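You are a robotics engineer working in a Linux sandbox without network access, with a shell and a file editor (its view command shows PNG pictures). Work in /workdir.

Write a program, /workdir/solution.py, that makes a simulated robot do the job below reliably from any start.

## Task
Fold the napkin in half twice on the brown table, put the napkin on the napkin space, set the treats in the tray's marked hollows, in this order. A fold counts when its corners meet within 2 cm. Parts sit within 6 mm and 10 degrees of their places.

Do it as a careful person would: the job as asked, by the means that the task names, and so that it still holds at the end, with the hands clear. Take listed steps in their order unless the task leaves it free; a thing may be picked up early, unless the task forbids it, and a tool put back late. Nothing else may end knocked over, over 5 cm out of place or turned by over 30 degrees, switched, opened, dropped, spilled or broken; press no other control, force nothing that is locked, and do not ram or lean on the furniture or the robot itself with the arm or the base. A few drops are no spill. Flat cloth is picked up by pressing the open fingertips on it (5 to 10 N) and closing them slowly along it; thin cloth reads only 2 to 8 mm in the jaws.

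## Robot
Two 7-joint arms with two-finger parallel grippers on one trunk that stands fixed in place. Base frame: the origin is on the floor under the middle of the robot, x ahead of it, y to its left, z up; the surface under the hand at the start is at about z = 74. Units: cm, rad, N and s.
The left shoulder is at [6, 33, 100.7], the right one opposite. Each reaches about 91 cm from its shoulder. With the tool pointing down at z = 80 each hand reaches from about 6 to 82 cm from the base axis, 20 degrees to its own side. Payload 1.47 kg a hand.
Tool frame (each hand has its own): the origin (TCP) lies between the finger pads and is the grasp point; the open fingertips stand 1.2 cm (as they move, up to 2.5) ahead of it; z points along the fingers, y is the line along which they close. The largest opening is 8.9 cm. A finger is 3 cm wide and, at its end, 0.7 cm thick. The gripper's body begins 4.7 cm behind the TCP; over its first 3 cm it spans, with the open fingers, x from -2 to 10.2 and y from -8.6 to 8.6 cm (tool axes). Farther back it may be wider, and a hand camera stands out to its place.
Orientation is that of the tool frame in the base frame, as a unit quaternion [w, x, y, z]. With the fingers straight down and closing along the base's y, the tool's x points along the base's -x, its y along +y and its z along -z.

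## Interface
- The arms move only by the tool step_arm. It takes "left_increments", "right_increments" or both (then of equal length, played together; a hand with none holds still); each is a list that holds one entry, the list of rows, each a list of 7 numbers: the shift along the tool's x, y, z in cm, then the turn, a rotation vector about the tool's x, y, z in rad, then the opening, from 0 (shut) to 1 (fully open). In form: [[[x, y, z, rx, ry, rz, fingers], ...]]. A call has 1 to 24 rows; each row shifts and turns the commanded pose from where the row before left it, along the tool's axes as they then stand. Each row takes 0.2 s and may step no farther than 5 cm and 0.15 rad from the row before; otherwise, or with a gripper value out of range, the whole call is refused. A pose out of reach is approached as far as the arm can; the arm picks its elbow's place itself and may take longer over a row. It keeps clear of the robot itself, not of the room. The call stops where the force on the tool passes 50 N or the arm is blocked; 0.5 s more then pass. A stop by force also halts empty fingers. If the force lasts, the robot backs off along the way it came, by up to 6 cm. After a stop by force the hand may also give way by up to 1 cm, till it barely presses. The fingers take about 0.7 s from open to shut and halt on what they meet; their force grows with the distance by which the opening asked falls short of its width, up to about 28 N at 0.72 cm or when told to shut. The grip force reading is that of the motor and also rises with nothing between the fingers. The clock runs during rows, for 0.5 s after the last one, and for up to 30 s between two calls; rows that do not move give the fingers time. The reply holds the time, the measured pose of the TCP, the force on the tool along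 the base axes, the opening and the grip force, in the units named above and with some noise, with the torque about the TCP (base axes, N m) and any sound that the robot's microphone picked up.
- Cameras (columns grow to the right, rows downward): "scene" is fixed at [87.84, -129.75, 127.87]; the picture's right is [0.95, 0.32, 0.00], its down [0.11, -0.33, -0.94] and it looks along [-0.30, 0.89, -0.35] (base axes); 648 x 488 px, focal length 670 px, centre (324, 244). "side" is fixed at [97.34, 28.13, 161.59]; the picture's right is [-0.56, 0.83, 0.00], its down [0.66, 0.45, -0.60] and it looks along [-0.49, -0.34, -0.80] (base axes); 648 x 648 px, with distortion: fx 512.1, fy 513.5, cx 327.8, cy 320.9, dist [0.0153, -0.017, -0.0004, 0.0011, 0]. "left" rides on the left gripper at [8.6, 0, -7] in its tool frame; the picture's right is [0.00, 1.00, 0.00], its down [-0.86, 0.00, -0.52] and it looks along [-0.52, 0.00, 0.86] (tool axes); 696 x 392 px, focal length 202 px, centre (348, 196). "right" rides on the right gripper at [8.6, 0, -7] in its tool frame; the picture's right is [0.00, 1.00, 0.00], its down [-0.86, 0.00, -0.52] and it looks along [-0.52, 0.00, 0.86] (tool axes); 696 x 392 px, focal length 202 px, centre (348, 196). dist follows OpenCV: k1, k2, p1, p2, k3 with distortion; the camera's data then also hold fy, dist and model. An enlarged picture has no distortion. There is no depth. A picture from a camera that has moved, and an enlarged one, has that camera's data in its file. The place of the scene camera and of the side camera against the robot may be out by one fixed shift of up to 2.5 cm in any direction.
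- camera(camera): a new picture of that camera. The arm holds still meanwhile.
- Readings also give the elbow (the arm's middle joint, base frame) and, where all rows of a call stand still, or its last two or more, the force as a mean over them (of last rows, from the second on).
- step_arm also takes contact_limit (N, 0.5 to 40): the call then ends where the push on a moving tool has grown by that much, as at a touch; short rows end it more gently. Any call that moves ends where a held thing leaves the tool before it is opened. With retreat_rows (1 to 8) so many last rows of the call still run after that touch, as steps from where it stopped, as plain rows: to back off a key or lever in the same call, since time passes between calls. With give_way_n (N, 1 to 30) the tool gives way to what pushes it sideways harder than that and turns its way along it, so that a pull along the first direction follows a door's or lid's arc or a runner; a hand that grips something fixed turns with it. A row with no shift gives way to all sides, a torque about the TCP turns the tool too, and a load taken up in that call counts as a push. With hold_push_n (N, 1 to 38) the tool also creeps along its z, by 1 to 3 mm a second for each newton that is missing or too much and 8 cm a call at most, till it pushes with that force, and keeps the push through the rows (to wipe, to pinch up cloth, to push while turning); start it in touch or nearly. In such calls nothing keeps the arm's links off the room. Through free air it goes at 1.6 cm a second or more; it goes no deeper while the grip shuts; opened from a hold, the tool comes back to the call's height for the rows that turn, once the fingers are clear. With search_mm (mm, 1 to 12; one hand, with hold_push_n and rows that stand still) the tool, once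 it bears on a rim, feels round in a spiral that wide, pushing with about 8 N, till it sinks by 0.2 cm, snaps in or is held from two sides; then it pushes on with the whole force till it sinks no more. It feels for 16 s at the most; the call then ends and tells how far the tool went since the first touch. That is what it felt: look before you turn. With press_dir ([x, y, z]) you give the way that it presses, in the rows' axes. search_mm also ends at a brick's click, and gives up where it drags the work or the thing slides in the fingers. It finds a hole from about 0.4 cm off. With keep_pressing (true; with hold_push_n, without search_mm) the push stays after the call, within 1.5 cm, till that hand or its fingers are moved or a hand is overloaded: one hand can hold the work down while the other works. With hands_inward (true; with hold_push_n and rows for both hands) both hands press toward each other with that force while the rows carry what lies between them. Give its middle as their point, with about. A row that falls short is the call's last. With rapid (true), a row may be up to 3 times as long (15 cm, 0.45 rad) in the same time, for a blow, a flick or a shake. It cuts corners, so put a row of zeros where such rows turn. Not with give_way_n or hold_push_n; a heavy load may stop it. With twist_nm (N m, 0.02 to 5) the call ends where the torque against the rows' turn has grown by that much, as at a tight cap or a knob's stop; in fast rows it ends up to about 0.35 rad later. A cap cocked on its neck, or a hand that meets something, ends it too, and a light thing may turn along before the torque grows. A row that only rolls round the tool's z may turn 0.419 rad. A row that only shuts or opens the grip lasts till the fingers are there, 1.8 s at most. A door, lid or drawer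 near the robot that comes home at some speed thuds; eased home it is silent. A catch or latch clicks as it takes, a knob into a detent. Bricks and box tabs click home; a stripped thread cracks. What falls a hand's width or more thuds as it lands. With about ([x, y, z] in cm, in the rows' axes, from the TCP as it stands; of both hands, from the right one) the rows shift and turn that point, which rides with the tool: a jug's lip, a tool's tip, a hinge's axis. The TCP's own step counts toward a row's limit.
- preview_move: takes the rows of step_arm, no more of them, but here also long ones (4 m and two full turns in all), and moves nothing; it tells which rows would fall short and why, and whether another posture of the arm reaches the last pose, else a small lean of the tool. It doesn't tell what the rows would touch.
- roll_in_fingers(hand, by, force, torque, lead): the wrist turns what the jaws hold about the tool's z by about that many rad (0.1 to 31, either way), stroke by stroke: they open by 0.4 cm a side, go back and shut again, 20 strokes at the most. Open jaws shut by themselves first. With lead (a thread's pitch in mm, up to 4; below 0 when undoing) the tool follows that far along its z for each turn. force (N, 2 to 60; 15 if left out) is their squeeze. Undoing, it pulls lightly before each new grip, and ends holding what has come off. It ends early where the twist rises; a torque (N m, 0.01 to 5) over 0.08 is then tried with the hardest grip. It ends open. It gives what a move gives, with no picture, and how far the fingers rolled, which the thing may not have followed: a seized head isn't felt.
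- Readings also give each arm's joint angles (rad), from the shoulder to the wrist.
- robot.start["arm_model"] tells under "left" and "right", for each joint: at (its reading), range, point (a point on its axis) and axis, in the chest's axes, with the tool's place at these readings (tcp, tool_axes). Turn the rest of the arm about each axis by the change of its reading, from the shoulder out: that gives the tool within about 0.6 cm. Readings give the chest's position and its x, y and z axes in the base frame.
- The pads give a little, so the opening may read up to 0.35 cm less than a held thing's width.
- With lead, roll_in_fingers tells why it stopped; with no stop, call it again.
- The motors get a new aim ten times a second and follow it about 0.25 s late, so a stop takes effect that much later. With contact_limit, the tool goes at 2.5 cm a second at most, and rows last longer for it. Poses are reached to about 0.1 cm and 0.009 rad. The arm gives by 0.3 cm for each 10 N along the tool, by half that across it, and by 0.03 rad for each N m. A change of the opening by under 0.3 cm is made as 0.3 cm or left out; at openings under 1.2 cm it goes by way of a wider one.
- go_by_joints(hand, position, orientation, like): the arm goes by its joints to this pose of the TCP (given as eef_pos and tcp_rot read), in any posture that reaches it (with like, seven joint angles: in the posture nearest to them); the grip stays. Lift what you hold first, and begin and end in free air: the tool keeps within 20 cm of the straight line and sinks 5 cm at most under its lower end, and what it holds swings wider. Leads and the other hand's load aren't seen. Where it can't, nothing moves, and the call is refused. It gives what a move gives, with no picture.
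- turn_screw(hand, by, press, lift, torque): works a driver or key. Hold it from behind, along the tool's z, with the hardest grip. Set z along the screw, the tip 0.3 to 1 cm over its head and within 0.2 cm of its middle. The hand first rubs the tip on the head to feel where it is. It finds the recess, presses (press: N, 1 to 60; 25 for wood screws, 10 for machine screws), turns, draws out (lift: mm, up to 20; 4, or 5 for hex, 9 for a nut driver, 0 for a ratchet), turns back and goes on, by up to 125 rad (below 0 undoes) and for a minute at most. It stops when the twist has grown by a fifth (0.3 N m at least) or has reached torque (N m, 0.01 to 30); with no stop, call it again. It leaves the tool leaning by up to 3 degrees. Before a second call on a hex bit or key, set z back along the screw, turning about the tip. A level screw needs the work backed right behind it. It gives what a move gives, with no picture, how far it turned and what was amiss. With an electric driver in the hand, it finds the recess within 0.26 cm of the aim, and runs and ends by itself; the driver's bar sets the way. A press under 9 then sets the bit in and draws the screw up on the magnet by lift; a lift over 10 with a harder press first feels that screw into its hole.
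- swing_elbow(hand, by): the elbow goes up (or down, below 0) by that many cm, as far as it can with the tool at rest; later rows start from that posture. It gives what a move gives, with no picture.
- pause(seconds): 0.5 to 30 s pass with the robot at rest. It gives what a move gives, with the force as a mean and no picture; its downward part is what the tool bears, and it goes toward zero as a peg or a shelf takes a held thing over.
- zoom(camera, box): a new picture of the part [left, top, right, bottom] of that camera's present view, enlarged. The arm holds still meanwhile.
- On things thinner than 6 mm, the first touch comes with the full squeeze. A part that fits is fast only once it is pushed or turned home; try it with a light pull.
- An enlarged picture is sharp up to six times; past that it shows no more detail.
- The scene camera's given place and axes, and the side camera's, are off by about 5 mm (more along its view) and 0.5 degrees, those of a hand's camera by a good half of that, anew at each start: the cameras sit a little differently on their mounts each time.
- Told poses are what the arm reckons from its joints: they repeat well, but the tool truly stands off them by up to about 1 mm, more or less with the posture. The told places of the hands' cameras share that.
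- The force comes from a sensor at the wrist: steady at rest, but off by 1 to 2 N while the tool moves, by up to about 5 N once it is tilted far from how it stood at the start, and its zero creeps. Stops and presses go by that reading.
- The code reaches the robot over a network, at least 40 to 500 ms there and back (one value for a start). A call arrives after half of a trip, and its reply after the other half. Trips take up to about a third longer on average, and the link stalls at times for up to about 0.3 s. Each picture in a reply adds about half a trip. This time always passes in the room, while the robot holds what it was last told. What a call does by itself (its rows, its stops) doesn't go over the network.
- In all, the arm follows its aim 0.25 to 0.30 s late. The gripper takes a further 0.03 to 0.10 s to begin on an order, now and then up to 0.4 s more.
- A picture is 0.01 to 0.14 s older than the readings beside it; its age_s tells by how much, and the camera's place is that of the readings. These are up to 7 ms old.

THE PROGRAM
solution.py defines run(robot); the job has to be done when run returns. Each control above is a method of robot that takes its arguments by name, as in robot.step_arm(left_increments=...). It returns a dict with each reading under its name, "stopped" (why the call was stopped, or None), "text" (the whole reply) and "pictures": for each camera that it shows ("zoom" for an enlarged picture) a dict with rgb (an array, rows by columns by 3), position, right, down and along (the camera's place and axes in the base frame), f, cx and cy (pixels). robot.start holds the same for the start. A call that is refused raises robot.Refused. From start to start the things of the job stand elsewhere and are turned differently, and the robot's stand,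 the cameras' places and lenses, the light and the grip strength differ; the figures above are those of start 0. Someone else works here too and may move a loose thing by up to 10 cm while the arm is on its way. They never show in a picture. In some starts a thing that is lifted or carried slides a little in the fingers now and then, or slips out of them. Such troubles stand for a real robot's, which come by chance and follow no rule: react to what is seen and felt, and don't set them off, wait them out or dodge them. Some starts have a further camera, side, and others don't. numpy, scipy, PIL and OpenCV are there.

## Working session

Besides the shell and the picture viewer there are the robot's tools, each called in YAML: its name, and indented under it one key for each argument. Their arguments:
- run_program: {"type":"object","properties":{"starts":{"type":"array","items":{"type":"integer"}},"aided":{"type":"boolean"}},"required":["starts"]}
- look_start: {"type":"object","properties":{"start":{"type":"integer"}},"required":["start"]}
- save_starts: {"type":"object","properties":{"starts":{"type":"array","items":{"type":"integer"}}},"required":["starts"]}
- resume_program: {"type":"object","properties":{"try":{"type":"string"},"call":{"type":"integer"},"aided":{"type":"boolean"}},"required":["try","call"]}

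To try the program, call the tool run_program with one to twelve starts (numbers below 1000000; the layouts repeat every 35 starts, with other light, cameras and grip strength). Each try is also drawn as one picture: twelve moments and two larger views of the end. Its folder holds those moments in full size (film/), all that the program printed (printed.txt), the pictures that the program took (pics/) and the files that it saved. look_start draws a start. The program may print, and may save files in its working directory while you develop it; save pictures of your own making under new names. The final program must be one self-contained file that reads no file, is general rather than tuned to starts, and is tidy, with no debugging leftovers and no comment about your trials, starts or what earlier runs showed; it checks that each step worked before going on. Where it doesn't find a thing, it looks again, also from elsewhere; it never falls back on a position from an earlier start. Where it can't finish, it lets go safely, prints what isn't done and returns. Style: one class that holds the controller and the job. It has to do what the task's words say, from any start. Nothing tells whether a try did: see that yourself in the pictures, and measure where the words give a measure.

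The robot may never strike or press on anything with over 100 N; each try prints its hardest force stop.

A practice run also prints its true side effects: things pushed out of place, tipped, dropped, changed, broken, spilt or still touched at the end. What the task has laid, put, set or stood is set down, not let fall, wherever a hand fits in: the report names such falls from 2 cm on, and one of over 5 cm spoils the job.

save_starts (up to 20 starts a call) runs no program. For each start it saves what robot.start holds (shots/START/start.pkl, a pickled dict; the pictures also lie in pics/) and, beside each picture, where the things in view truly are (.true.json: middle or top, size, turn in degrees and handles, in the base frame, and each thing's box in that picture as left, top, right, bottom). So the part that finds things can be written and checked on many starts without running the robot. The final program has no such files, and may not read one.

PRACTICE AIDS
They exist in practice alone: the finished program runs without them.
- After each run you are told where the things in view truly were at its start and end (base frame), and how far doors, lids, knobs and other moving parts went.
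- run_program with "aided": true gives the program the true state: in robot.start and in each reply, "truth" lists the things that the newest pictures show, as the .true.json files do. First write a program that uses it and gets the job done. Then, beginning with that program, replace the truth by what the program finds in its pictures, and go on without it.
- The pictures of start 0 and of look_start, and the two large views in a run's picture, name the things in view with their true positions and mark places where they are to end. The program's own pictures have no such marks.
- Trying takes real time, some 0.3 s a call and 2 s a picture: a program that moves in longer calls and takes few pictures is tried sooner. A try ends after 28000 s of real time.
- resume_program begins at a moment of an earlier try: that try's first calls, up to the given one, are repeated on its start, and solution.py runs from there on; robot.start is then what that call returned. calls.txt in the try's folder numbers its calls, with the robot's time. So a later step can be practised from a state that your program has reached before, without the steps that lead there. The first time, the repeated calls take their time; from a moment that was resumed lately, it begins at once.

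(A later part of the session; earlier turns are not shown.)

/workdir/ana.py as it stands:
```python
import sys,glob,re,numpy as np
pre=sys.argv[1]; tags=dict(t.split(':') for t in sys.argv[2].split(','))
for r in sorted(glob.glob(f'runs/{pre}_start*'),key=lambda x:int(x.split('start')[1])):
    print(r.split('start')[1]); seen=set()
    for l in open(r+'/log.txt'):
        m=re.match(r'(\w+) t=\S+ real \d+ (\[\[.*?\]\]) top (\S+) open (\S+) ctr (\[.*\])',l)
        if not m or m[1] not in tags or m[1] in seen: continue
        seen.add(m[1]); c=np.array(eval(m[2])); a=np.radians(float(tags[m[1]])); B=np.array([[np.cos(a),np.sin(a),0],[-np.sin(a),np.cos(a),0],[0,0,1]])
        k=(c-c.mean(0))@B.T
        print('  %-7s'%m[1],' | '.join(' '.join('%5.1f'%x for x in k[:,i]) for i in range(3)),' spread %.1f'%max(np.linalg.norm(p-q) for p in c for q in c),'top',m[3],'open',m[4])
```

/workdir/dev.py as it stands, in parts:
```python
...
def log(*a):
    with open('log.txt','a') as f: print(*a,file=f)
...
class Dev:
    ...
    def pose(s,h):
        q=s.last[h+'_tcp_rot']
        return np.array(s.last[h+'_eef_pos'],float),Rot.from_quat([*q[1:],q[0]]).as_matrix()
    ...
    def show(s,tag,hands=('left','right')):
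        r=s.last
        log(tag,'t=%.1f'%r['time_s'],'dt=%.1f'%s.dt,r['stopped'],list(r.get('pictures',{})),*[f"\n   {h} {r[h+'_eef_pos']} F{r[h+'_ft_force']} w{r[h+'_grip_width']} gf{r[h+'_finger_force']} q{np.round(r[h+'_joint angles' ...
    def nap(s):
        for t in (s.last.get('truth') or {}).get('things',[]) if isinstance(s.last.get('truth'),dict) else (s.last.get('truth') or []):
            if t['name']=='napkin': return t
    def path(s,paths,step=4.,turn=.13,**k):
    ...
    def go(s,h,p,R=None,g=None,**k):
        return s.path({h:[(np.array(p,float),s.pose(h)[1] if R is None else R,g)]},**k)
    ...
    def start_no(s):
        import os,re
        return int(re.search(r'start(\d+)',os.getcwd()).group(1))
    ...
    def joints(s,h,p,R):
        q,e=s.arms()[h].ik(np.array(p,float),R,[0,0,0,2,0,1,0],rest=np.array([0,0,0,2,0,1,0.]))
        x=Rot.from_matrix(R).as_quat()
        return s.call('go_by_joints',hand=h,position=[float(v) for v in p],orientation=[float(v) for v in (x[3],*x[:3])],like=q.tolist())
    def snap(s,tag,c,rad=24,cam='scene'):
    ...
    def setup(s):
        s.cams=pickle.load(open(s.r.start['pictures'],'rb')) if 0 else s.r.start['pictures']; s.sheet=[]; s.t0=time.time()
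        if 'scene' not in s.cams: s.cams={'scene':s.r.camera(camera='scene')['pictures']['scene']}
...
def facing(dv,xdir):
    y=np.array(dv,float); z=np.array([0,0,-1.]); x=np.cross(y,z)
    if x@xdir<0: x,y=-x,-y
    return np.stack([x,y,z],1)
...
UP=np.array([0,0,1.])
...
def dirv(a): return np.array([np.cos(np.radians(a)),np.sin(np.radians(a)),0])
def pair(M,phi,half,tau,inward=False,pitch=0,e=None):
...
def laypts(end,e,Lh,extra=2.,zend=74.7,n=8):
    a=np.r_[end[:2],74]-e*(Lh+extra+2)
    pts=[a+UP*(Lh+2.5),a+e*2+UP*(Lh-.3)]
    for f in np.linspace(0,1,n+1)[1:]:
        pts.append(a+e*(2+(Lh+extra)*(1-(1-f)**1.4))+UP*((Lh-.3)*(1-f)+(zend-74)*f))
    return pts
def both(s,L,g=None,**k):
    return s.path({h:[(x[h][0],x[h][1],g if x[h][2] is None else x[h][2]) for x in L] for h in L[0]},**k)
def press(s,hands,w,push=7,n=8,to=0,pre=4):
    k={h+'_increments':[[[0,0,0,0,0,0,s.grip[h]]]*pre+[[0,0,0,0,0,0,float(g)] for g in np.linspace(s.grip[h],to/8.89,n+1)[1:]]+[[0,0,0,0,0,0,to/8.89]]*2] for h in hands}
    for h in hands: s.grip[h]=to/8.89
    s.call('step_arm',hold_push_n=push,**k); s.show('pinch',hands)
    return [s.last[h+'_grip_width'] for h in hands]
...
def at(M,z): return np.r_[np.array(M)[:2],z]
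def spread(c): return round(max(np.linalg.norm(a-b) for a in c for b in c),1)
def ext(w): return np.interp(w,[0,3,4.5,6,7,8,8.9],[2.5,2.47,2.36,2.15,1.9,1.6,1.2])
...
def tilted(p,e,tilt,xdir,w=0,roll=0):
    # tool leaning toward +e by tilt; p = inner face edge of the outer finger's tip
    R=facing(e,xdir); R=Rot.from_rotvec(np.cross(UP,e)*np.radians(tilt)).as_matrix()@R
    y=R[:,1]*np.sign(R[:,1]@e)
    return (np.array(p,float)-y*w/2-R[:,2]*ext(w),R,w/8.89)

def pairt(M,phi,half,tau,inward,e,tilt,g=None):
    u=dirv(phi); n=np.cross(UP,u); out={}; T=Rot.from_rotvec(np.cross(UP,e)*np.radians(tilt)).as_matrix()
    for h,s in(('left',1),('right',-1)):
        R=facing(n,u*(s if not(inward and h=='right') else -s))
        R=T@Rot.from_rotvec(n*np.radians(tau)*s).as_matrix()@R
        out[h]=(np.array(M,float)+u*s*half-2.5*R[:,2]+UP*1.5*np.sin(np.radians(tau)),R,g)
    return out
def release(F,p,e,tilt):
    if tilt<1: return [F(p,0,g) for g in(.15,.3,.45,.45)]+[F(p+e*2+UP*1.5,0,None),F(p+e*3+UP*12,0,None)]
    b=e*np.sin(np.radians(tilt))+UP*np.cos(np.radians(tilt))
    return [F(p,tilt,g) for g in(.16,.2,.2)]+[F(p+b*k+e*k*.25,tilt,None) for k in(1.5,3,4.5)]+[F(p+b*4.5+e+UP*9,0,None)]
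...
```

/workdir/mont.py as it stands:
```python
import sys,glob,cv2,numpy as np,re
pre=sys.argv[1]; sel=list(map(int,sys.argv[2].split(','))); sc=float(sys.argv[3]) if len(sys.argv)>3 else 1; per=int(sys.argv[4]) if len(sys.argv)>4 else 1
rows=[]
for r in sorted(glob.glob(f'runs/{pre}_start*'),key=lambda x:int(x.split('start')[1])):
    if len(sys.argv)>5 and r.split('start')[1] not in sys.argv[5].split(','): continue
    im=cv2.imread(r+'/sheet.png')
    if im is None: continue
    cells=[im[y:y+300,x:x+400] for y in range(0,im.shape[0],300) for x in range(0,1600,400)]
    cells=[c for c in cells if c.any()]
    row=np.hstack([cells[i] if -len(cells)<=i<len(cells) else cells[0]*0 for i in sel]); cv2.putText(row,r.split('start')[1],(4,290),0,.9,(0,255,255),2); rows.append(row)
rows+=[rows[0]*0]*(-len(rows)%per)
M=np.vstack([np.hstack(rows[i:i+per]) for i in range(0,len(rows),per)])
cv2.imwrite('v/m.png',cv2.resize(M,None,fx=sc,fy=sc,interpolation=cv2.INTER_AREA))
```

```bash
cd /workdir && grep -l "left the tool" runs/0*/log.txt; for f in $(grep -l "left the tool" runs/024*/log.txt); do grep -B3 "left the tool" $f | cut -c1-150; done
cat > exp/s2.py <<'E'
import sys; sys.path.insert(0,'/workdir')
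from dev import *
# class, lean, pin, arc
V=[(c,*s) for s in[(38,0,0),(47,0,0),(38,1,0),(38,1,1),(47,1,0),(47,0,1)] for c in(1,-1)]
H=('left','right')
def fold1(d,cl):
    w=4.6; t1=30
    c=np.array(d.nap()['own_corners']); M=c.mean(0)
    u=c[0]+c[3]-c[1]-c[2]; phi=np.degrees(np.arctan2(u[1],u[0]))
    P=pair(at(M,92),phi,14,0,True)
    for h in H: d.joints(h,*P[h][:2])
    d.both([pair(at(M,z),phi,14,0,True) for z in(79,74.6)],w/8.89)
    d.ws=d.press(H,w); Lh=16-w/2; p1=20; e=dirv(p1+90*cl); pts=laypts(np.array([47,15.4 if cl>0 else 17,74])+e*5.3,e,Lh,zend=74.8+t1*.012)
    pts=pts+[pts[-1]+e*t1*.02]
    L=[pair(at(M,pts[0][2]),phi,14,0,True)]+[pair(at(M+(pts[0]-M)*f,pts[0][2]),phi+(p1-phi)*f,14,0,True) for f in np.linspace(0,1,9)[1:]]
    d.both(L,step=2.5)
    F=lambda p,t,g=None:pairt(p,p1,14,0,True,e,t,g)
    d.both([F(p,t) for p,t in zip(pts[1:],np.interp(range(len(pts)-1),[1,len(pts)-3],[0,t1]))],step=2.5)
    d.both(release(F,pts[-1],e,t1))
    d.snap('open',M+[0,0,3]); c=d.oc
    u=c[0]+c[3]-c[1]-c[2]; p2=np.degrees(np.arctan2(u[1],u[0]))+90
    d.both([{'left':(d.pose('left')[0]+[0,8,0],d.pose('left')[1],None),'right':(d.pose('right')[0]+[0,-16,0],d.pose('right')[1],None)}])
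    return c.mean(0)+dirv(p2)*7.7*cl,p2
def run(robot):
    d=Dev(robot); d.setup(); v=V[(d.start_no()-9)//35]; cl,t,pin,arc=v; ex,half,tau,w2=4,6.2,10,8.89
    M,p2=fold1(d,cl)
    d.both([pair(at(M,88),p2,12,tau),pair(at(M,80),p2,half,tau),pair(at(M,74.8-2.5+ext(w2)+(2.5-ext(w2))*.3),p2,half,tau)],w2/8.89,turn=.15)
    d.ws+=d.press(H,w2,n=14)
    e=dirv(p2+90); u=dirv(p2); Lh=16-w2/2; pts=laypts(np.array([47,15.,74])+e*(13-w2/2),e,Lh,zend=75.5)
    pts=[p-e*(ex-2) for p in pts]+[pts[-1],pts[-1]-UP*.5]
    d.both([pair(p,p2,half,tau) for p in [at(M,pts[0][2]),pts[0]]],step=2.5)
    F=lambda p,t,g=None:pairt(p,p2,half,tau,False,e,t,g)
    d.both([F(p,0) for p in pts[1:]],step=2.)
    d.both(release(F,pts[-1],e,0))
    d.snap('open2',pts[-1],11); s2=spread(d.oc); K=np.array(d.ctr)+e*7.8; log('K from release',(K-pts[-1])@e,(K-pts[-1])@u,(d.oc.mean(0)-pts[-1])@e)
    h='right'; d.go('left',[45,45,100],step=5)
    def run1(L,**k): d.path({h:L},**k)
    w=4.; I=at(K+e*1.5,74.08+.7*np.sin(np.radians(t))); G=I-e*3.7
    d.joints(h,*tilted(I+UP*14,e,t,u,w)[:2])
    run1([tilted(I+UP*z,e,t,u,w) for z in(6,0)])
    if pin:
        R=Rot.from_rotvec(np.cross(UP,-e)*np.radians(22)).as_matrix()@facing(u,-e); Q=at(K-e*7,74.6)-2.5*R[:,2]
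        d.joints('left',Q+UP*16-e*3,R); d.go('left',Q+UP*2,R,0); d.go('left',Q-UP*.6,R,step=.3,contact_limit=2); d.show('pin')
    if arc: run1([tilted(I-e*a+UP*z,e,t,u,w) for a,z in[(1.6,0),(2.2,.7),(2.9,1),(3.4,.4),(3.7,0)]],step=.5)
    else: run1([tilted(G,e,t,u,w)],step=.7)
    d.show('scoop'); d.snap('down',K,10)
    run1([tilted(G,e,t,u,x) for x in list(np.linspace(w,0,9)[1:])+[0,0]]); d.snap('shut',K,10)
    d.ws.append(d.last['right_grip_width'])
    if pin: d.go('left',Q+UP*6-e*2); d.go('left',[45,45,100],step=5)
    F=lambda p,e=e,u=u:tilted(p,e,0,u)
    run1([F(at(G-e*5,82)),F(at(G-e*7,92))],step=2.5); d.snap('hang3',at(G-e*7,86),14)
    T=np.array([40.6,-24.9,74.8]); e3=dirv(180); Lh=13.8; end=T+e3*(Lh-8.8)
    pts=[p+UP*.8 for p in laypts(end,e3,Lh,extra=1,zend=75.2)]
    tl=[0,0]+list(np.linspace(0,25,len(pts)-1)[1:])
    G=lambda p,t=tl[-1]:tilted(p,e3,t,dirv(90))
    run1([G(at(pts[0],93),0)],step=3.5); run1([G(p,t) for p,t in zip(pts,tl)],step=2.)
    E=G(pts[-1])
    run1([(E[0],E[1],g) for g in(.12,.2,.3,.3)]+[G(pts[-1]+e3*2+UP*2)[:2]+(None,),G(pts[-1]+e3*3+UP*12)[:2]+(None,)])
    d.snap('end',T,16)
    print(v,d.ws,'fold2',s2,'end',spread(d.oc),'real %.0f'%(time.time()-d.t0))
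E
cp exp/s2.py solution.py
```

```text
runs/015_start114/log.txt
runs/021_start105/log.txt
runs/023_start11/log.txt
runs/023_start3/log.txt
runs/023_start5/log.txt
runs/024_start114/log.txt
runs/024_start359/log.txt
pre2 t=44.0 dt=9.5 None [] 
   left [44.06, 26.02, 76.67] F[0.1, -0.4, 0.0] w8.88 gf0.1 q[-0.08, 0.13, 0.24, 2.61, 0.37, 0.36, 1.71] 
   right [48.54, 13.45, 76.54] F[-0.2, -0.1, 0.2] w8.83 gf0.1 q[0.5, 0.78, 0.35, 1.6, -0.13, 0.73, 2.08]
STOPPED step_arm stopped in row 18 (right hand): the held thing left the tool; the commanded pose is now the measured one time_s: 51.5 | left_eef_pos:
pinch t=51.5 dt=66.5 stopped in row 18 (right hand): the held thing left the tool; the commanded pose is now the measured one [] 
SHORT left 12.1 0.44 15 time_s: 56.0 | left_eef_pos: [39.02, 20.2, 82.09] | left_tcp_rot: [0.195, 0.572, 0.786, 0.13] | left_ft_force: [0.6, -0.5, -0.
SHORT right 12.1 0.6 15 time_s: 56.0 | left_eef_pos: [39.02, 20.2, 82.09] | left_tcp_rot: [0.195, 0.572, 0.786, 0.13] | left_ft_force: [0.6, -0.5, -0.
open2 t=56.0 real 347 [[54.7, 10.2, 74.0], [52.6, 9.7, 74.1], [52.9, 10.1, 74.0], [53.4, 9.1, 74.1]] top 81.6 open 0.2 ctr [44.8, 14.5, 75.8]
STOPPED step_arm stopped in row 4 (right hand): the held thing left the tool; the commanded pose is now the measured one time_s: 58.0 | left_eef_pos: 
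```

run_program:
  starts: [9,44,79,114,149,184,219,254,289,324,359,394]
  aided: true

```text
start 9: the program ran to its end; ended at 82 s after 28 calls; force stops 0; side effects: none; picture: runs/025_start9/film.png
truly, at the start (base frame, cm): napkin middle [44.9, 19.4, 74.2], its own corners [[28.7, 34.8, 74.0], [29.0, 3.7, 74.0], [60.9, 3.6, 74.1], [60.6, 35.5, 74.0]], 100% lying open; brown table top [61.0, -5.0, 74.0], turned -90.0 degrees; napkin space top [40.6, -24.9, 74.8], turned -90.0 degrees; wooden treat tray middle [40.6, -34.0, 74.9], turned -90.0 degrees; small milk bottle middle [58.3, -16.3, 79.2], turned -78.0 degrees; mince pie middle [67.8, -21.0, 75.4], turned -178.0 degrees; small orange middle [61.1, -39.9, 76.2], turned 114.0 degrees; small apple middle [58.9, -31.1, 76.4], turned -89.0 degrees; carrot middle [68.6, -6.7, 75.1], turned 22.0 degrees
truly, at the end (base frame, cm): napkin middle [40.2, -24.9, 75.2], its own corners [[47.3, -33.0, 74.8], [47.3, -30.8, 74.9], [47.8, -30.8, 74.8], [47.1, -32.8, 74.9]], 22% lying open; brown table top [61.0, -5.0, 74.0], turned -90.0 degrees; napkin space top [40.6, -24.9, 74.8], turned -90.0 degrees; wooden treat tray middle [40.6, -34.0, 74.9], turned -90.0 degrees; small milk bottle middle [58.3, -16.3, 79.2], turned -78.0 degrees; mince pie middle [67.8, -21.0, 75.4], turned -178.0 degrees; small orange middle [61.1, -39.9, 76.2], turned 114.0 degrees; small apple middle [58.9, -31.1, 76.4], turned -89.0 degrees; carrot middle [68.6, -6.7, 75.1], turned 22.0 degrees
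(1, 38, 0, 0) [0.14, 0.14, 0.25, 0.22, 0.22] fold2 2.2 end 2.3 real 764

start 44: the program ran to its end; ended at 85 s after 28 calls; force stops 0; side effects: none; picture: runs/025_start44/film.png
truly, at the start (base frame, cm): napkin middle [44.9, 19.4, 74.2], its own corners [[28.7, 34.8, 74.0], [29.0, 3.7, 74.0], [60.9, 3.6, 74.1], [60.6, 35.5, 74.0]], 100% lying open; brown table top [61.0, -5.0, 74.0], turned -90.0 degrees; napkin space top [40.6, -24.9, 74.8], turned -90.0 degrees; wooden treat tray middle [40.6, -34.0, 74.9], turned -90.0 degrees; small milk bottle middle [58.3, -16.3, 79.2], turned -78.0 degrees; mince pie middle [67.8, -21.0, 75.4], turned -178.0 degrees; small orange middle [61.1, -39.9, 76.2], turned 114.0 degrees; small apple middle [58.9, -31.1, 76.4], turned -89.0 degrees; carrot middle [68.6, -6.7, 75.1], turned 22.0 degrees
truly, at the end (base frame, cm): napkin middle [40.4, -25.2, 75.3], its own corners [[47.1, -17.1, 75.1], [45.5, -19.4, 74.8], [49.5, -20.2, 75.2], [47.9, -19.3, 75.9]], 22% lying open; brown table top [61.0, -5.0, 74.0], turned -90.0 degrees; napkin space top [40.6, -24.9, 74.8], turned -90.0 degrees; wooden treat tray middle [40.6, -34.0, 74.9], turned -90.0 degrees; small milk bottle middle [58.3, -16.3, 79.2], turned -78.0 degrees; mince pie middle [67.8, -21.0, 75.4], turned -178.0 degrees; small orange middle [61.1, -39.9, 76.2], turned 114.0 degrees; small apple middle [58.9, -31.1, 76.4], turned -89.0 degrees; carrot middle [68.6, -6.7, 75.1], turned 22.0 degrees
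(-1, 38, 0, 0) [0.16, 0.16, 0.2, 0.2, 0.2] fold2 3.8 end 4.1 real 774

start 79: the program ran to its end; ended at 78 s after 28 calls; force stops 0; side effects: none; picture: runs/025_start79/film.png
truly, at the start (base frame, cm): napkin middle [44.9, 19.4, 74.2], its own corners [[28.6, 34.8, 74.0], [29.0, 3.7, 74.0], [60.9, 3.6, 74.1], [60.6, 35.6, 74.0]], 100% lying open; brown table top [61.0, -5.0, 74.0], turned -90.0 degrees; napkin space top [40.6, -24.9, 74.8], turned -90.0 degrees; wooden treat tray middle [40.7, -34.0, 74.9], turned -90.0 degrees; small milk bottle middle [58.3, -16.3, 79.2], turned -78.0 degrees; mince pie middle [67.8, -21.0, 75.4], turned -178.0 degrees; small orange middle [61.1, -39.9, 76.2], turned 114.0 degrees; small apple middle [58.9, -31.1, 76.4], turned -89.0 degrees; carrot middle [68.6, -6.7, 75.1], turned 22.0 degrees
truly, at the end (base frame, cm): napkin middle [39.8, -24.6, 75.6], its own corners [[47.6, -31.6, 74.8], [46.7, -30.5, 74.9], [46.8, -31.1, 74.8], [46.4, -32.0, 75.0]], 21% lying open; brown table top [61.0, -5.0, 74.0], turned -90.0 degrees; napkin space top [40.6, -24.9, 74.8], turned -90.0 degrees; wooden treat tray middle [40.7, -34.0, 74.9], turned -90.0 degrees; small milk bottle middle [58.3, -16.3, 79.2], turned -78.0 degrees; mince pie middle [67.8, -21.0, 75.4], turned -178.0 degrees; small orange middle [61.1, -39.9, 76.2], turned 114.0 degrees; small apple middle [58.9, -31.1, 76.4], turned -89.0 degrees; carrot middle [68.6, -6.7, 75.1], turned 22.0 degrees
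(1, 47, 0, 0) [0.15, 0.15, 0.2, 0.25, 0.25] fold2 1.5 end 1.5 real 676

start 114: the program ran to its end; ended at 90 s after 28 calls; force stops 0; side effects: none; picture: runs/025_start114/film.png
truly, at the start (base frame, cm): napkin middle [44.9, 19.4, 74.2], its own corners [[28.7, 34.8, 74.0], [29.0, 3.7, 74.0], [60.9, 3.6, 74.1], [60.6, 35.5, 74.0]], 100% lying open; brown table top [61.0, -5.0, 74.0], turned -90.0 degrees; napkin space top [40.6, -24.9, 74.8], turned -90.0 degrees; wooden treat tray middle [40.6, -34.0, 74.9], turned -90.0 degrees; small milk bottle middle [58.3, -16.3, 79.2], turned -78.0 degrees; mince pie middle [67.8, -21.0, 75.4], turned -178.0 degrees; small orange middle [61.1, -39.9, 76.2], turned 114.0 degrees; small apple middle [58.9, -31.1, 76.4], turned -89.0 degrees; carrot middle [68.6, -6.7, 75.1], turned 22.0 degrees
truly, at the end (base frame, cm): napkin middle [42.5, -25.9, 75.9], its own corners [[46.7, -16.5, 75.2], [47.4, -19.4, 75.5], [53.2, -27.0, 74.2], [52.8, -27.2, 75.1]], 24% lying open; brown table top [61.0, -5.0, 74.0], turned -90.0 degrees; napkin space top [40.6, -24.9, 74.8], turned -90.0 degrees; wooden treat tray middle [40.6, -34.0, 74.9], turned -90.0 degrees; small milk bottle middle [58.3, -16.3, 79.2], turned -78.0 degrees; mince pie middle [67.8, -21.0, 75.4], turned -178.0 degrees; small orange middle [61.1, -39.9, 76.2], turned 114.0 degrees; small apple middle [58.9, -31.1, 76.4], turned -89.0 degrees; carrot middle [68.6, -6.7, 75.1], turned 22.0 degrees
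(-1, 47, 0, 0) [0.16, 0.16, 0.2, 0.24, 0.16] fold2 4.3 end 12.5 real 736

start 149: the program ran to its end; ended at 90 s after 33 calls; force stops 0; side effects: none; picture: runs/025_start149/film.png
truly, at the start (base frame, cm): napkin middle [44.9, 19.4, 74.2], its own corners [[28.7, 34.8, 74.0], [29.0, 3.7, 74.0], [60.9, 3.6, 74.1], [60.6, 35.5, 74.0]], 100% lying open; brown table top [61.0, -5.0, 74.0], turned -90.0 degrees; napkin space top [40.6, -24.9, 74.8], turned -90.0 degrees; wooden treat tray middle [40.6, -34.0, 74.9], turned -90.0 degrees; small milk bottle middle [58.3, -16.3, 79.2], turned -78.0 degrees; mince pie middle [67.8, -21.0, 75.4], turned -178.0 degrees; small orange middle [61.1, -39.9, 76.2], turned 114.0 degrees; small apple middle [58.9, -31.1, 76.4], turned -89.0 degrees; carrot middle [68.6, -6.7, 75.1], turned 22.0 degrees
truly, at the end (base frame, cm): napkin middle [40.3, -24.9, 75.1], its own corners [[48.1, -32.5, 74.8], [46.2, -32.1, 75.0], [46.3, -32.9, 74.8], [47.6, -32.4, 75.1]], 23% lying open; brown table top [61.0, -5.0, 74.0], turned -90.0 degrees; napkin space top [40.6, -24.9, 74.8], turned -90.0 degrees; wooden treat tray middle [40.6, -34.0, 74.9], turned -90.0 degrees; small milk bottle middle [58.3, -16.3, 79.2], turned -78.0 degrees; mince pie middle [67.8, -21.0, 75.4], turned -178.0 degrees; small orange middle [61.1, -39.9, 76.2], turned 114.0 degrees; small apple middle [58.9, -31.1, 76.4], turned -89.0 degrees; carrot middle [68.6, -6.7, 75.1], turned 22.0 degrees
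(1, 38, 1, 0) [0.16, 0.16, 0.23, 0.21, 0.29] fold2 2.1 end 2.0 real 762

start 184: the program ran to its end; ended at 94 s after 33 calls; force stops 0; side effects: none; picture: runs/025_start184/film.png
truly, at the start (base frame, cm): napkin middle [44.9, 19.4, 74.2], its own corners [[28.7, 34.8, 74.0], [29.0, 3.7, 74.0], [60.9, 3.6, 74.1], [60.6, 35.5, 74.0]], 100% lying open; brown table top [61.0, -5.0, 74.0], turned -90.0 degrees; napkin space top [40.6, -24.9, 74.8], turned -90.0 degrees; wooden treat tray middle [40.6, -34.0, 74.9], turned -90.0 degrees; small milk bottle middle [58.3, -16.3, 79.2], turned -78.0 degrees; mince pie middle [67.8, -21.0, 75.4], turned -178.0 degrees; small orange middle [61.1, -39.9, 76.2], turned 114.0 degrees; small apple middle [58.9, -31.1, 76.4], turned -89.0 degrees; carrot middle [68.6, -6.7, 75.1], turned 22.0 degrees
truly, at the end (base frame, cm): napkin middle [40.2, -25.2, 75.3], its own corners [[47.1, -17.7, 75.5], [46.9, -20.1, 74.9], [48.4, -19.4, 75.4], [47.9, -19.1, 76.1]], 20% lying open; brown table top [61.0, -5.0, 74.0], turned -90.0 degrees; napkin space top [40.6, -24.9, 74.8], turned -90.0 degrees; wooden treat tray middle [40.7, -34.0, 74.9], turned -90.0 degrees; small milk bottle middle [58.3, -16.3, 79.2], turned -78.0 degrees; mince pie middle [67.8, -21.0, 75.4], turned -178.0 degrees; small orange middle [61.1, -39.9, 76.2], turned 114.0 degrees; small apple middle [58.9, -31.1, 76.4], turned -89.0 degrees; carrot middle [68.6, -6.7, 75.1], turned 22.0 degrees
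(-1, 38, 1, 0) [0.15, 0.15, 0.19, 0.23, 0.49] fold2 2.4 end 2.4 real 912

start 219: the program ran to its end; ended at 101 s after 33 calls; force stops 0; side effects: none; picture: runs/025_start219/film.png
truly, at the start (base frame, cm): napkin middle [44.9, 19.4, 74.2], its own corners [[28.7, 34.8, 74.0], [29.0, 3.7, 74.0], [60.9, 3.6, 74.1], [60.6, 35.5, 74.0]], 100% lying open; brown table top [61.0, -5.0, 74.0], turned -90.0 degrees; napkin space top [40.6, -24.9, 74.8], turned -90.0 degrees; wooden treat tray middle [40.6, -34.0, 74.9], turned -90.0 degrees; small milk bottle middle [58.3, -16.3, 79.2], turned -78.0 degrees; mince pie middle [67.8, -21.0, 75.4], turned -178.0 degrees; small orange middle [61.1, -39.9, 76.2], turned 114.0 degrees; small apple middle [58.9, -31.1, 76.4], turned -89.0 degrees; carrot middle [68.6, -6.7, 75.1], turned 22.0 degrees
truly, at the end (base frame, cm): napkin middle [41.7, -23.6, 75.5], its own corners [[50.5, -28.9, 76.5], [49.4, -28.3, 76.2], [46.8, -29.9, 74.8], [49.6, -29.3, 76.7]], 21% lying open; brown table top [61.0, -5.0, 74.0], turned -90.0 degrees; napkin space top [40.6, -24.9, 74.8], turned -90.0 degrees; wooden treat tray middle [40.6, -34.0, 74.9], turned -90.0 degrees; small milk bottle middle [58.3, -16.3, 79.2], turned -78.0 degrees; mince pie middle [67.8, -21.0, 75.4], turned -178.0 degrees; small orange middle [61.1, -39.9, 76.2], turned 114.0 degrees; small apple middle [58.9, -31.1, 76.4], turned -89.0 degrees; carrot middle [68.6, -6.7, 75.1], turned 22.0 degrees
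(1, 38, 1, 1) [0.16, 0.16, 0.24, 0.2, 0.16] fold2 1.8 end 4.2 real 881

start 254: the program ran to its end; ended at 85 s after 33 calls; force stops 0; side effects: none; picture: runs/025_start254/film.png
truly, at the start (base frame, cm): napkin middle [44.9, 19.4, 74.2], its own corners [[28.7, 34.8, 74.0], [29.0, 3.7, 74.0], [60.9, 3.6, 74.1], [60.6, 35.5, 74.0]], 100% lying open; brown table top [61.0, -5.0, 74.0], turned -90.0 degrees; napkin space top [40.6, -24.9, 74.8], turned -90.0 degrees; wooden treat tray middle [40.6, -34.0, 74.9], turned -90.0 degrees; small milk bottle middle [58.3, -16.3, 79.2], turned -78.0 degrees; mince pie middle [67.8, -21.0, 75.4], turned -178.0 degrees; small orange middle [61.1, -39.9, 76.2], turned 114.0 degrees; small apple middle [58.9, -31.1, 76.4], turned -89.0 degrees; carrot middle [68.6, -6.7, 75.1], turned 22.0 degrees
truly, at the end (base frame, cm): napkin middle [42.6, -23.6, 76.1], its own corners [[49.1, -16.6, 74.8], [44.2, -19.5, 74.8], [51.1, -21.1, 74.8], [50.8, -21.3, 74.9]], 20% lying open; brown table top [61.0, -5.0, 74.0], turned -90.0 degrees; napkin space top [40.6, -24.9, 74.8], turned -90.0 degrees; wooden treat tray middle [40.6, -34.0, 74.9], turned -90.0 degrees; small milk bottle middle [58.3, -16.3, 79.2], turned -78.0 degrees; mince pie middle [67.8, -21.0, 75.4], turned -178.0 degrees; small orange middle [61.1, -39.9, 76.2], turned 114.0 degrees; small apple middle [58.9, -31.1, 76.4], turned -89.0 degrees; carrot middle [68.6, -6.7, 75.1], turned 22.0 degrees
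(-1, 38, 1, 1) [0.17, 0.17, 0.2, 0.24, 0.17] fold2 4.6 end 7.1 real 846

start 289: the program ran to its end; ended at 94 s after 33 calls; force stops 0; side effects: none; picture: runs/025_start289/film.png
truly, at the start (base frame, cm): napkin middle [44.9, 19.4, 74.2], its own corners [[28.7, 34.8, 74.0], [29.0, 3.7, 74.0], [60.9, 3.6, 74.1], [60.6, 35.5, 74.0]], 100% lying open; brown table top [61.0, -5.0, 74.0], turned -90.0 degrees; napkin space top [40.6, -24.9, 74.8], turned -90.0 degrees; wooden treat tray middle [40.6, -34.0, 74.9], turned -90.0 degrees; small milk bottle middle [58.3, -16.3, 79.2], turned -78.0 degrees; mince pie middle [67.8, -21.0, 75.4], turned -178.0 degrees; small orange middle [61.1, -39.9, 76.2], turned 114.0 degrees; small apple middle [58.9, -31.1, 76.4], turned -89.0 degrees; carrot middle [68.6, -6.7, 75.1], turned 22.0 degrees; blue greeting card middle [87.0, 7.0, 79.3], turned -81.0 degrees
truly, at the end (base frame, cm): napkin middle [40.2, -25.0, 75.2], its own corners [[46.8, -33.0, 74.8], [46.9, -31.8, 74.9], [46.1, -33.1, 74.8], [46.3, -33.0, 75.2]], 22% lying open; brown table top [61.0, -5.0, 74.0], turned -90.0 degrees; napkin space top [40.6, -24.9, 74.8], turned -90.0 degrees; wooden treat tray middle [40.6, -34.0, 74.9], turned -90.0 degrees; small milk bottle middle [58.3, -16.3, 79.2], turned -78.0 degrees; mince pie middle [67.8, -21.0, 75.4], turned -178.0 degrees; small orange middle [61.1, -39.9, 76.2], turned 114.0 degrees; small apple middle [58.9, -31.1, 76.4], turned -89.0 degrees; carrot middle [68.6, -6.7, 75.1], turned 22.0 degrees
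(1, 47, 1, 0) [0.16, 0.16, 0.19, 0.24, 0.29] fold2 1.4 end 1.5 real 818

start 324: the program ran to its end; ended at 96 s after 33 calls; force stops 0; side effects: none; picture: runs/025_start324/film.png
truly, at the start (base frame, cm): napkin middle [44.9, 19.4, 74.2], its own corners [[28.6, 34.8, 74.0], [29.0, 3.7, 74.0], [60.9, 3.6, 74.1], [60.6, 35.6, 74.0]], 100% lying open; brown table top [61.0, -5.0, 74.0], turned -90.0 degrees; napkin space top [40.6, -24.9, 74.8], turned -90.0 degrees; wooden treat tray middle [40.7, -34.0, 74.9], turned -90.0 degrees; small milk bottle middle [58.3, -16.3, 79.2], turned -78.0 degrees; mince pie middle [67.8, -21.0, 75.4], turned -178.0 degrees; small orange middle [61.1, -39.9, 76.2], turned 114.0 degrees; small apple middle [58.9, -31.1, 76.4], turned -89.0 degrees; carrot middle [68.6, -6.7, 75.1], turned 22.0 degrees
truly, at the end (base frame, cm): napkin middle [40.9, -24.9, 75.3], its own corners [[47.2, -17.0, 75.9], [47.7, -17.8, 74.8], [49.5, -18.9, 75.7], [47.8, -18.5, 76.2]], 22% lying open; brown table top [61.0, -5.0, 74.0], turned -90.0 degrees; napkin space top [40.6, -24.9, 74.8], turned -90.0 degrees; wooden treat tray middle [40.7, -34.0, 74.9], turned -90.0 degrees; small milk bottle middle [58.3, -16.3, 79.2], turned -78.0 degrees; mince pie middle [67.8, -21.0, 75.4], turned -178.0 degrees; small orange middle [61.1, -39.9, 76.2], turned 114.0 degrees; small apple middle [58.9, -31.1, 76.4], turned -89.0 degrees; carrot middle [68.6, -6.7, 75.1], turned 22.0 degrees
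(-1, 47, 1, 0) [0.15, 0.15, 0.2, 0.27, 0.2] fold2 3.3 end 3.0 real 834

start 359: the program ran to its end; ended at 81 s after 28 calls; force stops 0; side effects: none; picture: runs/025_start359/film.png
truly, at the start (base frame, cm): napkin middle [44.9, 19.4, 74.2], its own corners [[28.7, 34.8, 74.0], [29.0, 3.7, 74.0], [60.9, 3.6, 74.1], [60.6, 35.5, 74.0]], 100% lying open; brown table top [61.0, -5.0, 74.0], turned -90.0 degrees; napkin space top [40.6, -24.9, 74.8], turned -90.0 degrees; wooden treat tray middle [40.6, -34.0, 74.9], turned -90.0 degrees; small milk bottle middle [58.3, -16.3, 79.2], turned -78.0 degrees; mince pie middle [67.8, -21.0, 75.4], turned -178.0 degrees; small orange middle [61.1, -39.9, 76.2], turned 114.0 degrees; small apple middle [58.9, -31.1, 76.4], turned -89.0 degrees; carrot middle [68.6, -6.7, 75.1], turned 22.0 degrees
truly, at the end (base frame, cm): napkin middle [40.6, -24.9, 75.3], its own corners [[48.7, -32.4, 74.8], [47.3, -31.2, 74.9], [47.5, -32.0, 74.8], [47.2, -33.1, 75.3]], 22% lying open; brown table top [61.0, -5.0, 74.0], turned -90.0 degrees; napkin space top [40.6, -24.9, 74.8], turned -90.0 degrees; wooden treat tray middle [40.6, -34.0, 74.9], turned -90.0 degrees; small milk bottle middle [58.3, -16.3, 79.2], turned -78.0 degrees; mince pie middle [67.8, -21.0, 75.4], turned -178.0 degrees; small orange middle [61.1, -39.9, 76.2], turned 114.0 degrees; small apple middle [58.9, -31.1, 76.4], turned -89.0 degrees; carrot middle [68.6, -6.7, 75.1], turned 22.0 degrees
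(1, 47, 0, 1) [0.17, 0.17, 0.2, 0.25, 0.25] fold2 2.2 end 1.9 real 733

start 394: the program ran to its end; ended at 72 s after 28 calls; force stops 0; side effects: none; picture: runs/025_start394/film.png
truly, at the start (base frame, cm): napkin middle [44.9, 19.4, 74.2], its own corners [[28.7, 34.8, 74.0], [29.0, 3.7, 74.0], [60.9, 3.6, 74.1], [60.6, 35.5, 74.0]], 100% lying open; brown table top [61.0, -5.0, 74.0], turned -90.0 degrees; napkin space top [40.6, -24.9, 74.8], turned -90.0 degrees; wooden treat tray middle [40.6, -34.0, 74.9], turned -90.0 degrees; small milk bottle middle [58.3, -16.3, 79.2], turned -78.0 degrees; mince pie middle [67.8, -21.0, 75.4], turned -178.0 degrees; small orange middle [61.1, -39.9, 76.2], turned 114.0 degrees; small apple middle [58.9, -31.1, 76.4], turned -89.0 degrees; carrot middle [68.6, -6.7, 75.1], turned 22.0 degrees
truly, at the end (base frame, cm): napkin middle [43.5, -23.5, 76.0], its own corners [[47.9, -15.7, 75.4], [48.0, -16.5, 74.8], [49.3, -19.7, 74.8], [50.4, -19.3, 74.8]], 21% lying open; brown table top [61.0, -5.0, 74.0], turned -90.0 degrees; napkin space top [40.6, -24.9, 74.8], turned -90.0 degrees; wooden treat tray middle [40.6, -34.0, 74.9], turned -90.0 degrees; small milk bottle middle [58.3, -16.3, 79.2], turned -78.0 degrees; mince pie middle [67.8, -21.0, 75.4], turned -178.0 degrees; small orange middle [61.1, -39.9, 76.2], turned 114.0 degrees; small apple middle [58.9, -31.1, 76.4], turned -89.0 degrees; carrot middle [68.6, -6.7, 75.1], turned 22.0 degrees
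(-1, 47, 0, 1) [0.16, 0.16, 0.23, 0.23, 0.2] fold2 2.6 end 4.4 real 628
```

```bash
cd /workdir && python ana.py 025 open:20,open2:20 | cut -c1-120; grep -c -E "SHORT|STOP" runs/025_*/log.txt | tr '\n' ' '; python mont.py 025 1,2,3,4,5 0.8 1 9,79,149,289,44,114
```

```text
9
  open     16.2 -15.7 -16.0  15.5 |   0.2  -0.2  -0.1   0.1 |  -0.1  -0.2   0.2   0.2  spread 32.3 top 75.8 open 0.49
  open2     0.5  -0.4  -0.3   0.2 |  -1.0   1.1   0.9  -1.0 |  -0.1  -0.0  -0.1   0.3  spread 2.2 top 76.3 open 0.23
44
  open     16.1 -15.7 -16.2  15.8 |  -0.2   0.0   0.2  -0.1 |   0.1   0.0  -0.1  -0.1  spread 32.3 top 75.3 open 0.5
  open2    -0.2  -1.5   1.4   0.3 |   1.0   0.8  -1.5  -0.3 |  -0.1  -0.4   0.4   0.0  spread 3.8 top 76.8 open 0.22
79
  open     16.1 -15.8 -16.1  15.8 |   0.2  -0.0  -0.2   0.0 |  -0.0  -0.0   0.0   0.0  spread 32.3 top 75.6 open 0.49
  open2     0.9  -0.2  -0.0  -0.6 |  -0.4   0.6   0.5  -0.7 |  -0.1   0.0   0.0   0.1  spread 1.5 top 77.2 open 0.22
114
  open     16.1 -15.6 -16.1  15.6 |  -0.1   0.2   0.2  -0.2 |   0.1   0.0  -0.1  -0.1  spread 32.3 top 75.3 open 0.51
  open2    -0.4  -2.1   1.5   1.0 |   1.0   1.4  -1.0  -1.4 |  -0.2   0.0  -0.2   0.2  spread 4.3 top 76.6 open 0.22
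149
  open     16.2 -15.6 -16.0  15.5 |   0.2   0.0  -0.2  -0.0 |  -0.0  -0.0   0.0   0.0  spread 32.2 top 75.4 open 0.5
  open2     1.1  -0.7  -1.0   0.6 |  -0.0   0.5  -0.5   0.0 |  -0.0   0.0  -0.0   0.0  spread 2.1 top 75.5 open 0.24
184
  open     16.1 -15.8 -16.0  15.7 |  -0.0   0.0   0.2  -0.2 |   0.2   0.0  -0.1  -0.1  spread 32.1 top 75.2 open 0.51
  open2    -0.3  -1.1   0.8   0.6 |   1.5  -0.4  -0.5  -0.6 |  -0.0  -0.3  -0.3   0.8  spread 2.4 top 76.5 open 0.22
219
  open     16.0 -15.7 -16.0  15.6 |   0.1   0.1  -0.4   0.2 |  -0.0  -0.0   0.0   0.0  spread 32.0 top 75.3 open 0.5
  open2     0.7  -0.2  -0.9   0.4 |   0.1   0.5  -0.8   0.2 |  -0.0   0.0  -0.0   0.0  spread 1.8 top 75.4 open 0.23
254
  open     16.1 -15.7 -16.2  15.8 |  -0.2   0.1   0.1  -0.0 |   0.2   0.0  -0.2  -0.2  spread 32.4 top 75.1 open 0.51
  open2     0.1  -2.3   0.3   2.0 |   1.4   0.0   0.1  -1.5 |   0.5  -0.4   0.4  -0.4  spread 4.6 top 76.9 open 0.23
289
  open     16.1 -15.9 -16.1  15.9 |   0.2  -0.0  -0.3   0.1 |  -0.0  -0.0   0.0   0.0  spread 32.2 top 75.2 open 0.5
  open2     0.7  -0.0  -0.2  -0.4 |  -0.1   0.8  -0.1  -0.6 |  -0.1  -0.0  -0.1   0.3  spread 1.4 top 76.0 open 0.23
324
  open     16.0 -15.9 -16.0  15.9 |  -0.2   0.1   0.4  -0.3 |   0.1   0.0  -0.1  -0.1  spread 32.0 top 75.4 open 0.5
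  open2    -0.5  -1.1   1.6  -0.0 |   0.9   0.6  -1.1  -0.4 |   0.2  -0.2  -0.1   0.2  spread 3.3 top 77.0 open 0.23
359
  open     16.1 -15.8 -16.1  15.8 |  -0.0   0.1   0.0  -0.1 |  -0.1  -0.1   0.1   0.0  spread 32.2 top 75.7 open 0.48
  open2     1.0  -0.5  -0.4  -0.1 |  -0.5   1.2   0.3  -0.9 |  -0.2  -0.1  -0.2   0.3  spread 2.2 top 77.4 open 0.22
394
  open     15.8 -15.5 -15.9  15.6 |   0.1  -0.1   0.0  -0.0 |   0.9  -0.2  -0.3  -0.3  spread 31.8 top 76.4 open 0.49
  open2     0.7  -1.7   0.1   0.8 |   0.5   0.2  -0.6  -0.1 |   0.5  -0.2  -0.2  -0.1  spread 2.6 top 76.6 open 0.21
runs/025_start114/log.txt:1 runs/025_start149/log.txt:2 runs/025_start184/log.txt:2 runs/025_start219/log.txt:3 runs/025_start254/log.txt:3 runs/025_start289/log.txt:4 runs/025_start324/log.txt:3 runs/025_start359/log.txt:1 runs/025_start394/log.txt:2 runs/025_start44/log.txt:0 runs/025_start79/log.txt:2 runs/025_start9/log.txt:1 
```

View /workdir/v/m.png

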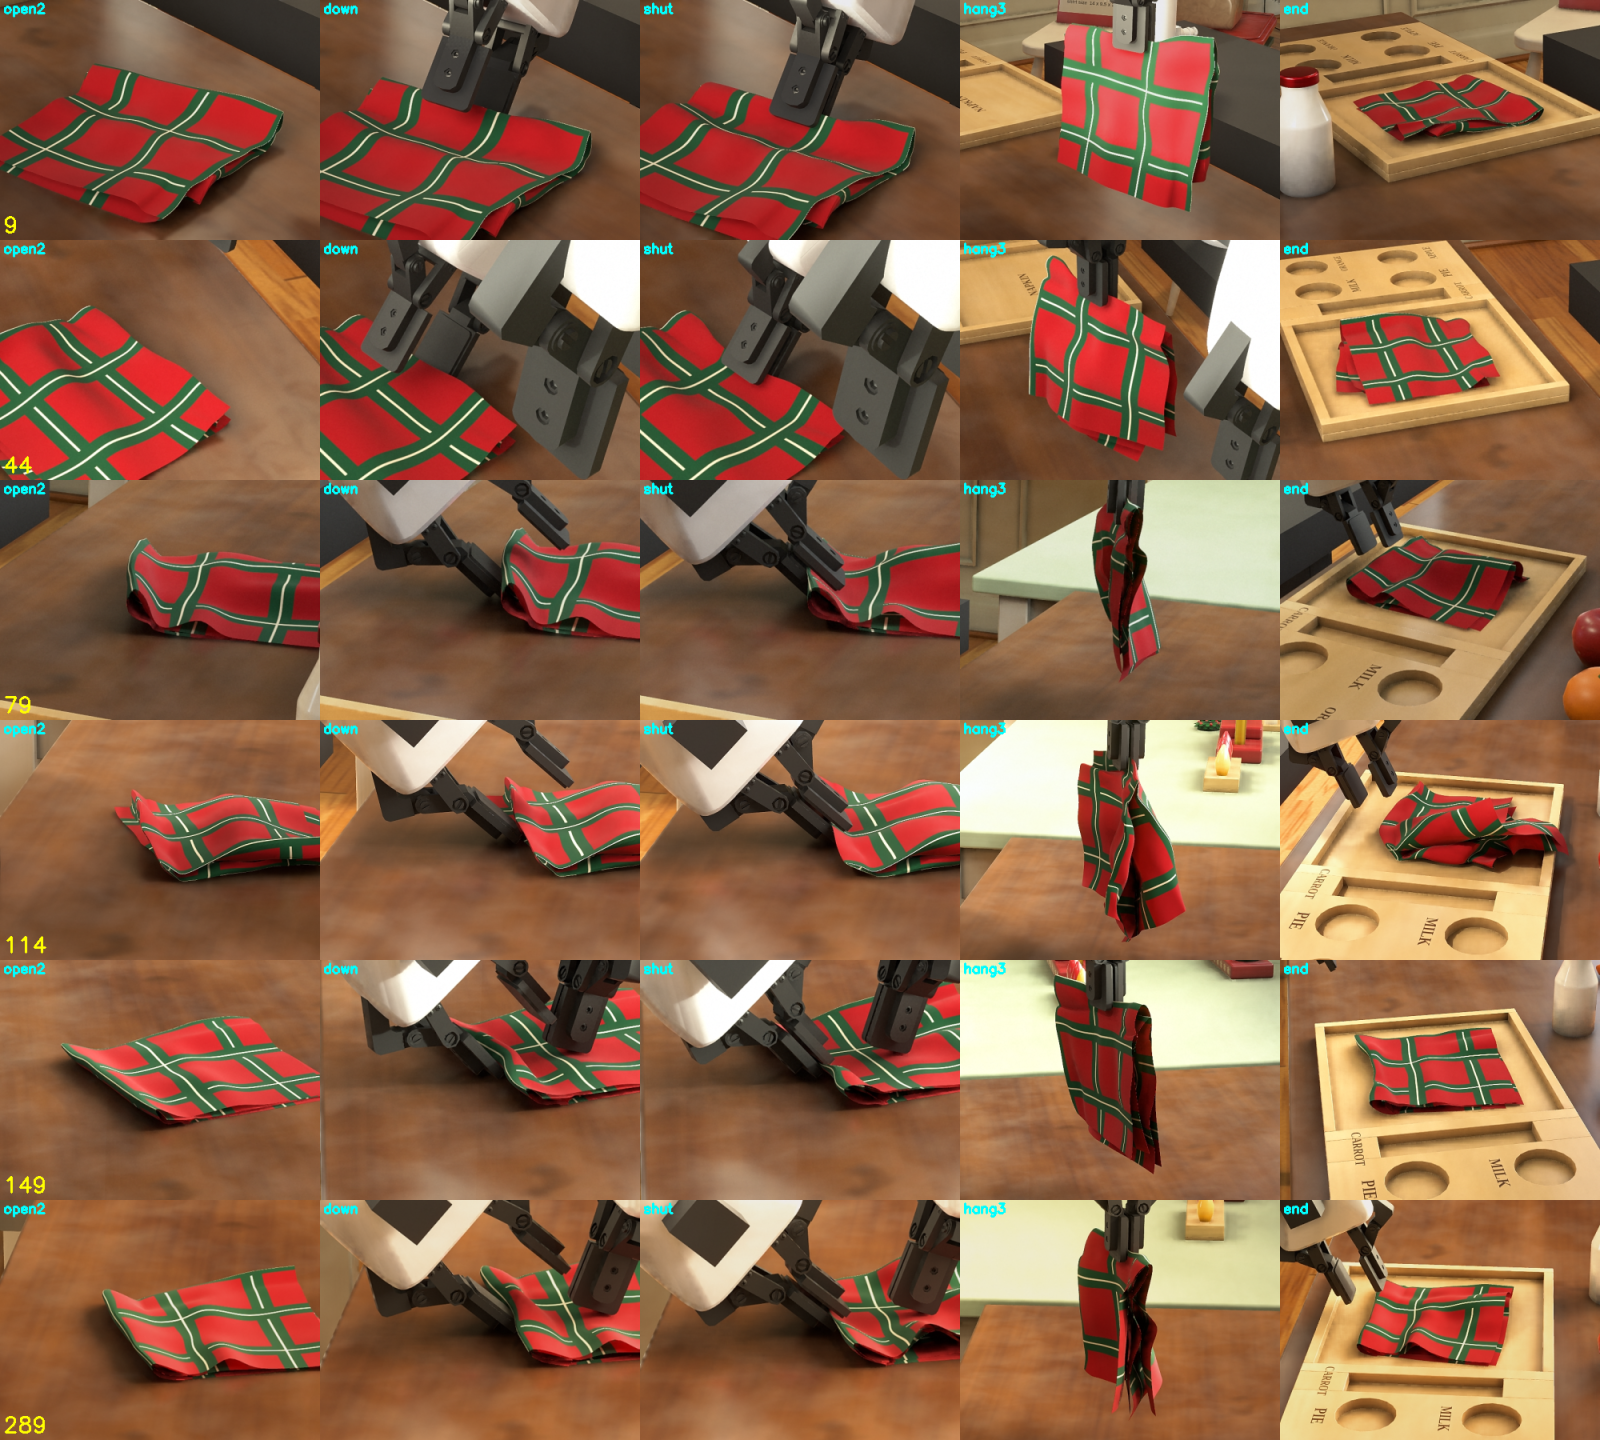

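```bash
cd /workdir
ls runs/024_start114/pics | head -20; python - <<'E'
import cv2,glob,numpy as np
ims=[]
for s,idx in((114,(1,2,3)),(79,(1,2,3))):
    f=sorted(glob.glob(f'runs/024_start{s}/pics/*zoom*.png'))
    ims.append(np.hstack([cv2.resize(cv2.imread(f[i]),(640,480)) for i in idx]))
cv2.imwrite('v/m.png',np.vstack(ims))
E
```

```text
000_left.json
000_left.png
000_right.json
000_right.png
000_scene.json
000_scene.png
000_side.json
000_side.png
013_zoom.json
013_zoom.png
019_zoom.json
019_zoom.png
021_zoom.json
021_zoom.png
024_zoom.json
024_zoom.png
026_zoom.json
026_zoom.png
030_zoom.json
030_zoom.png
```

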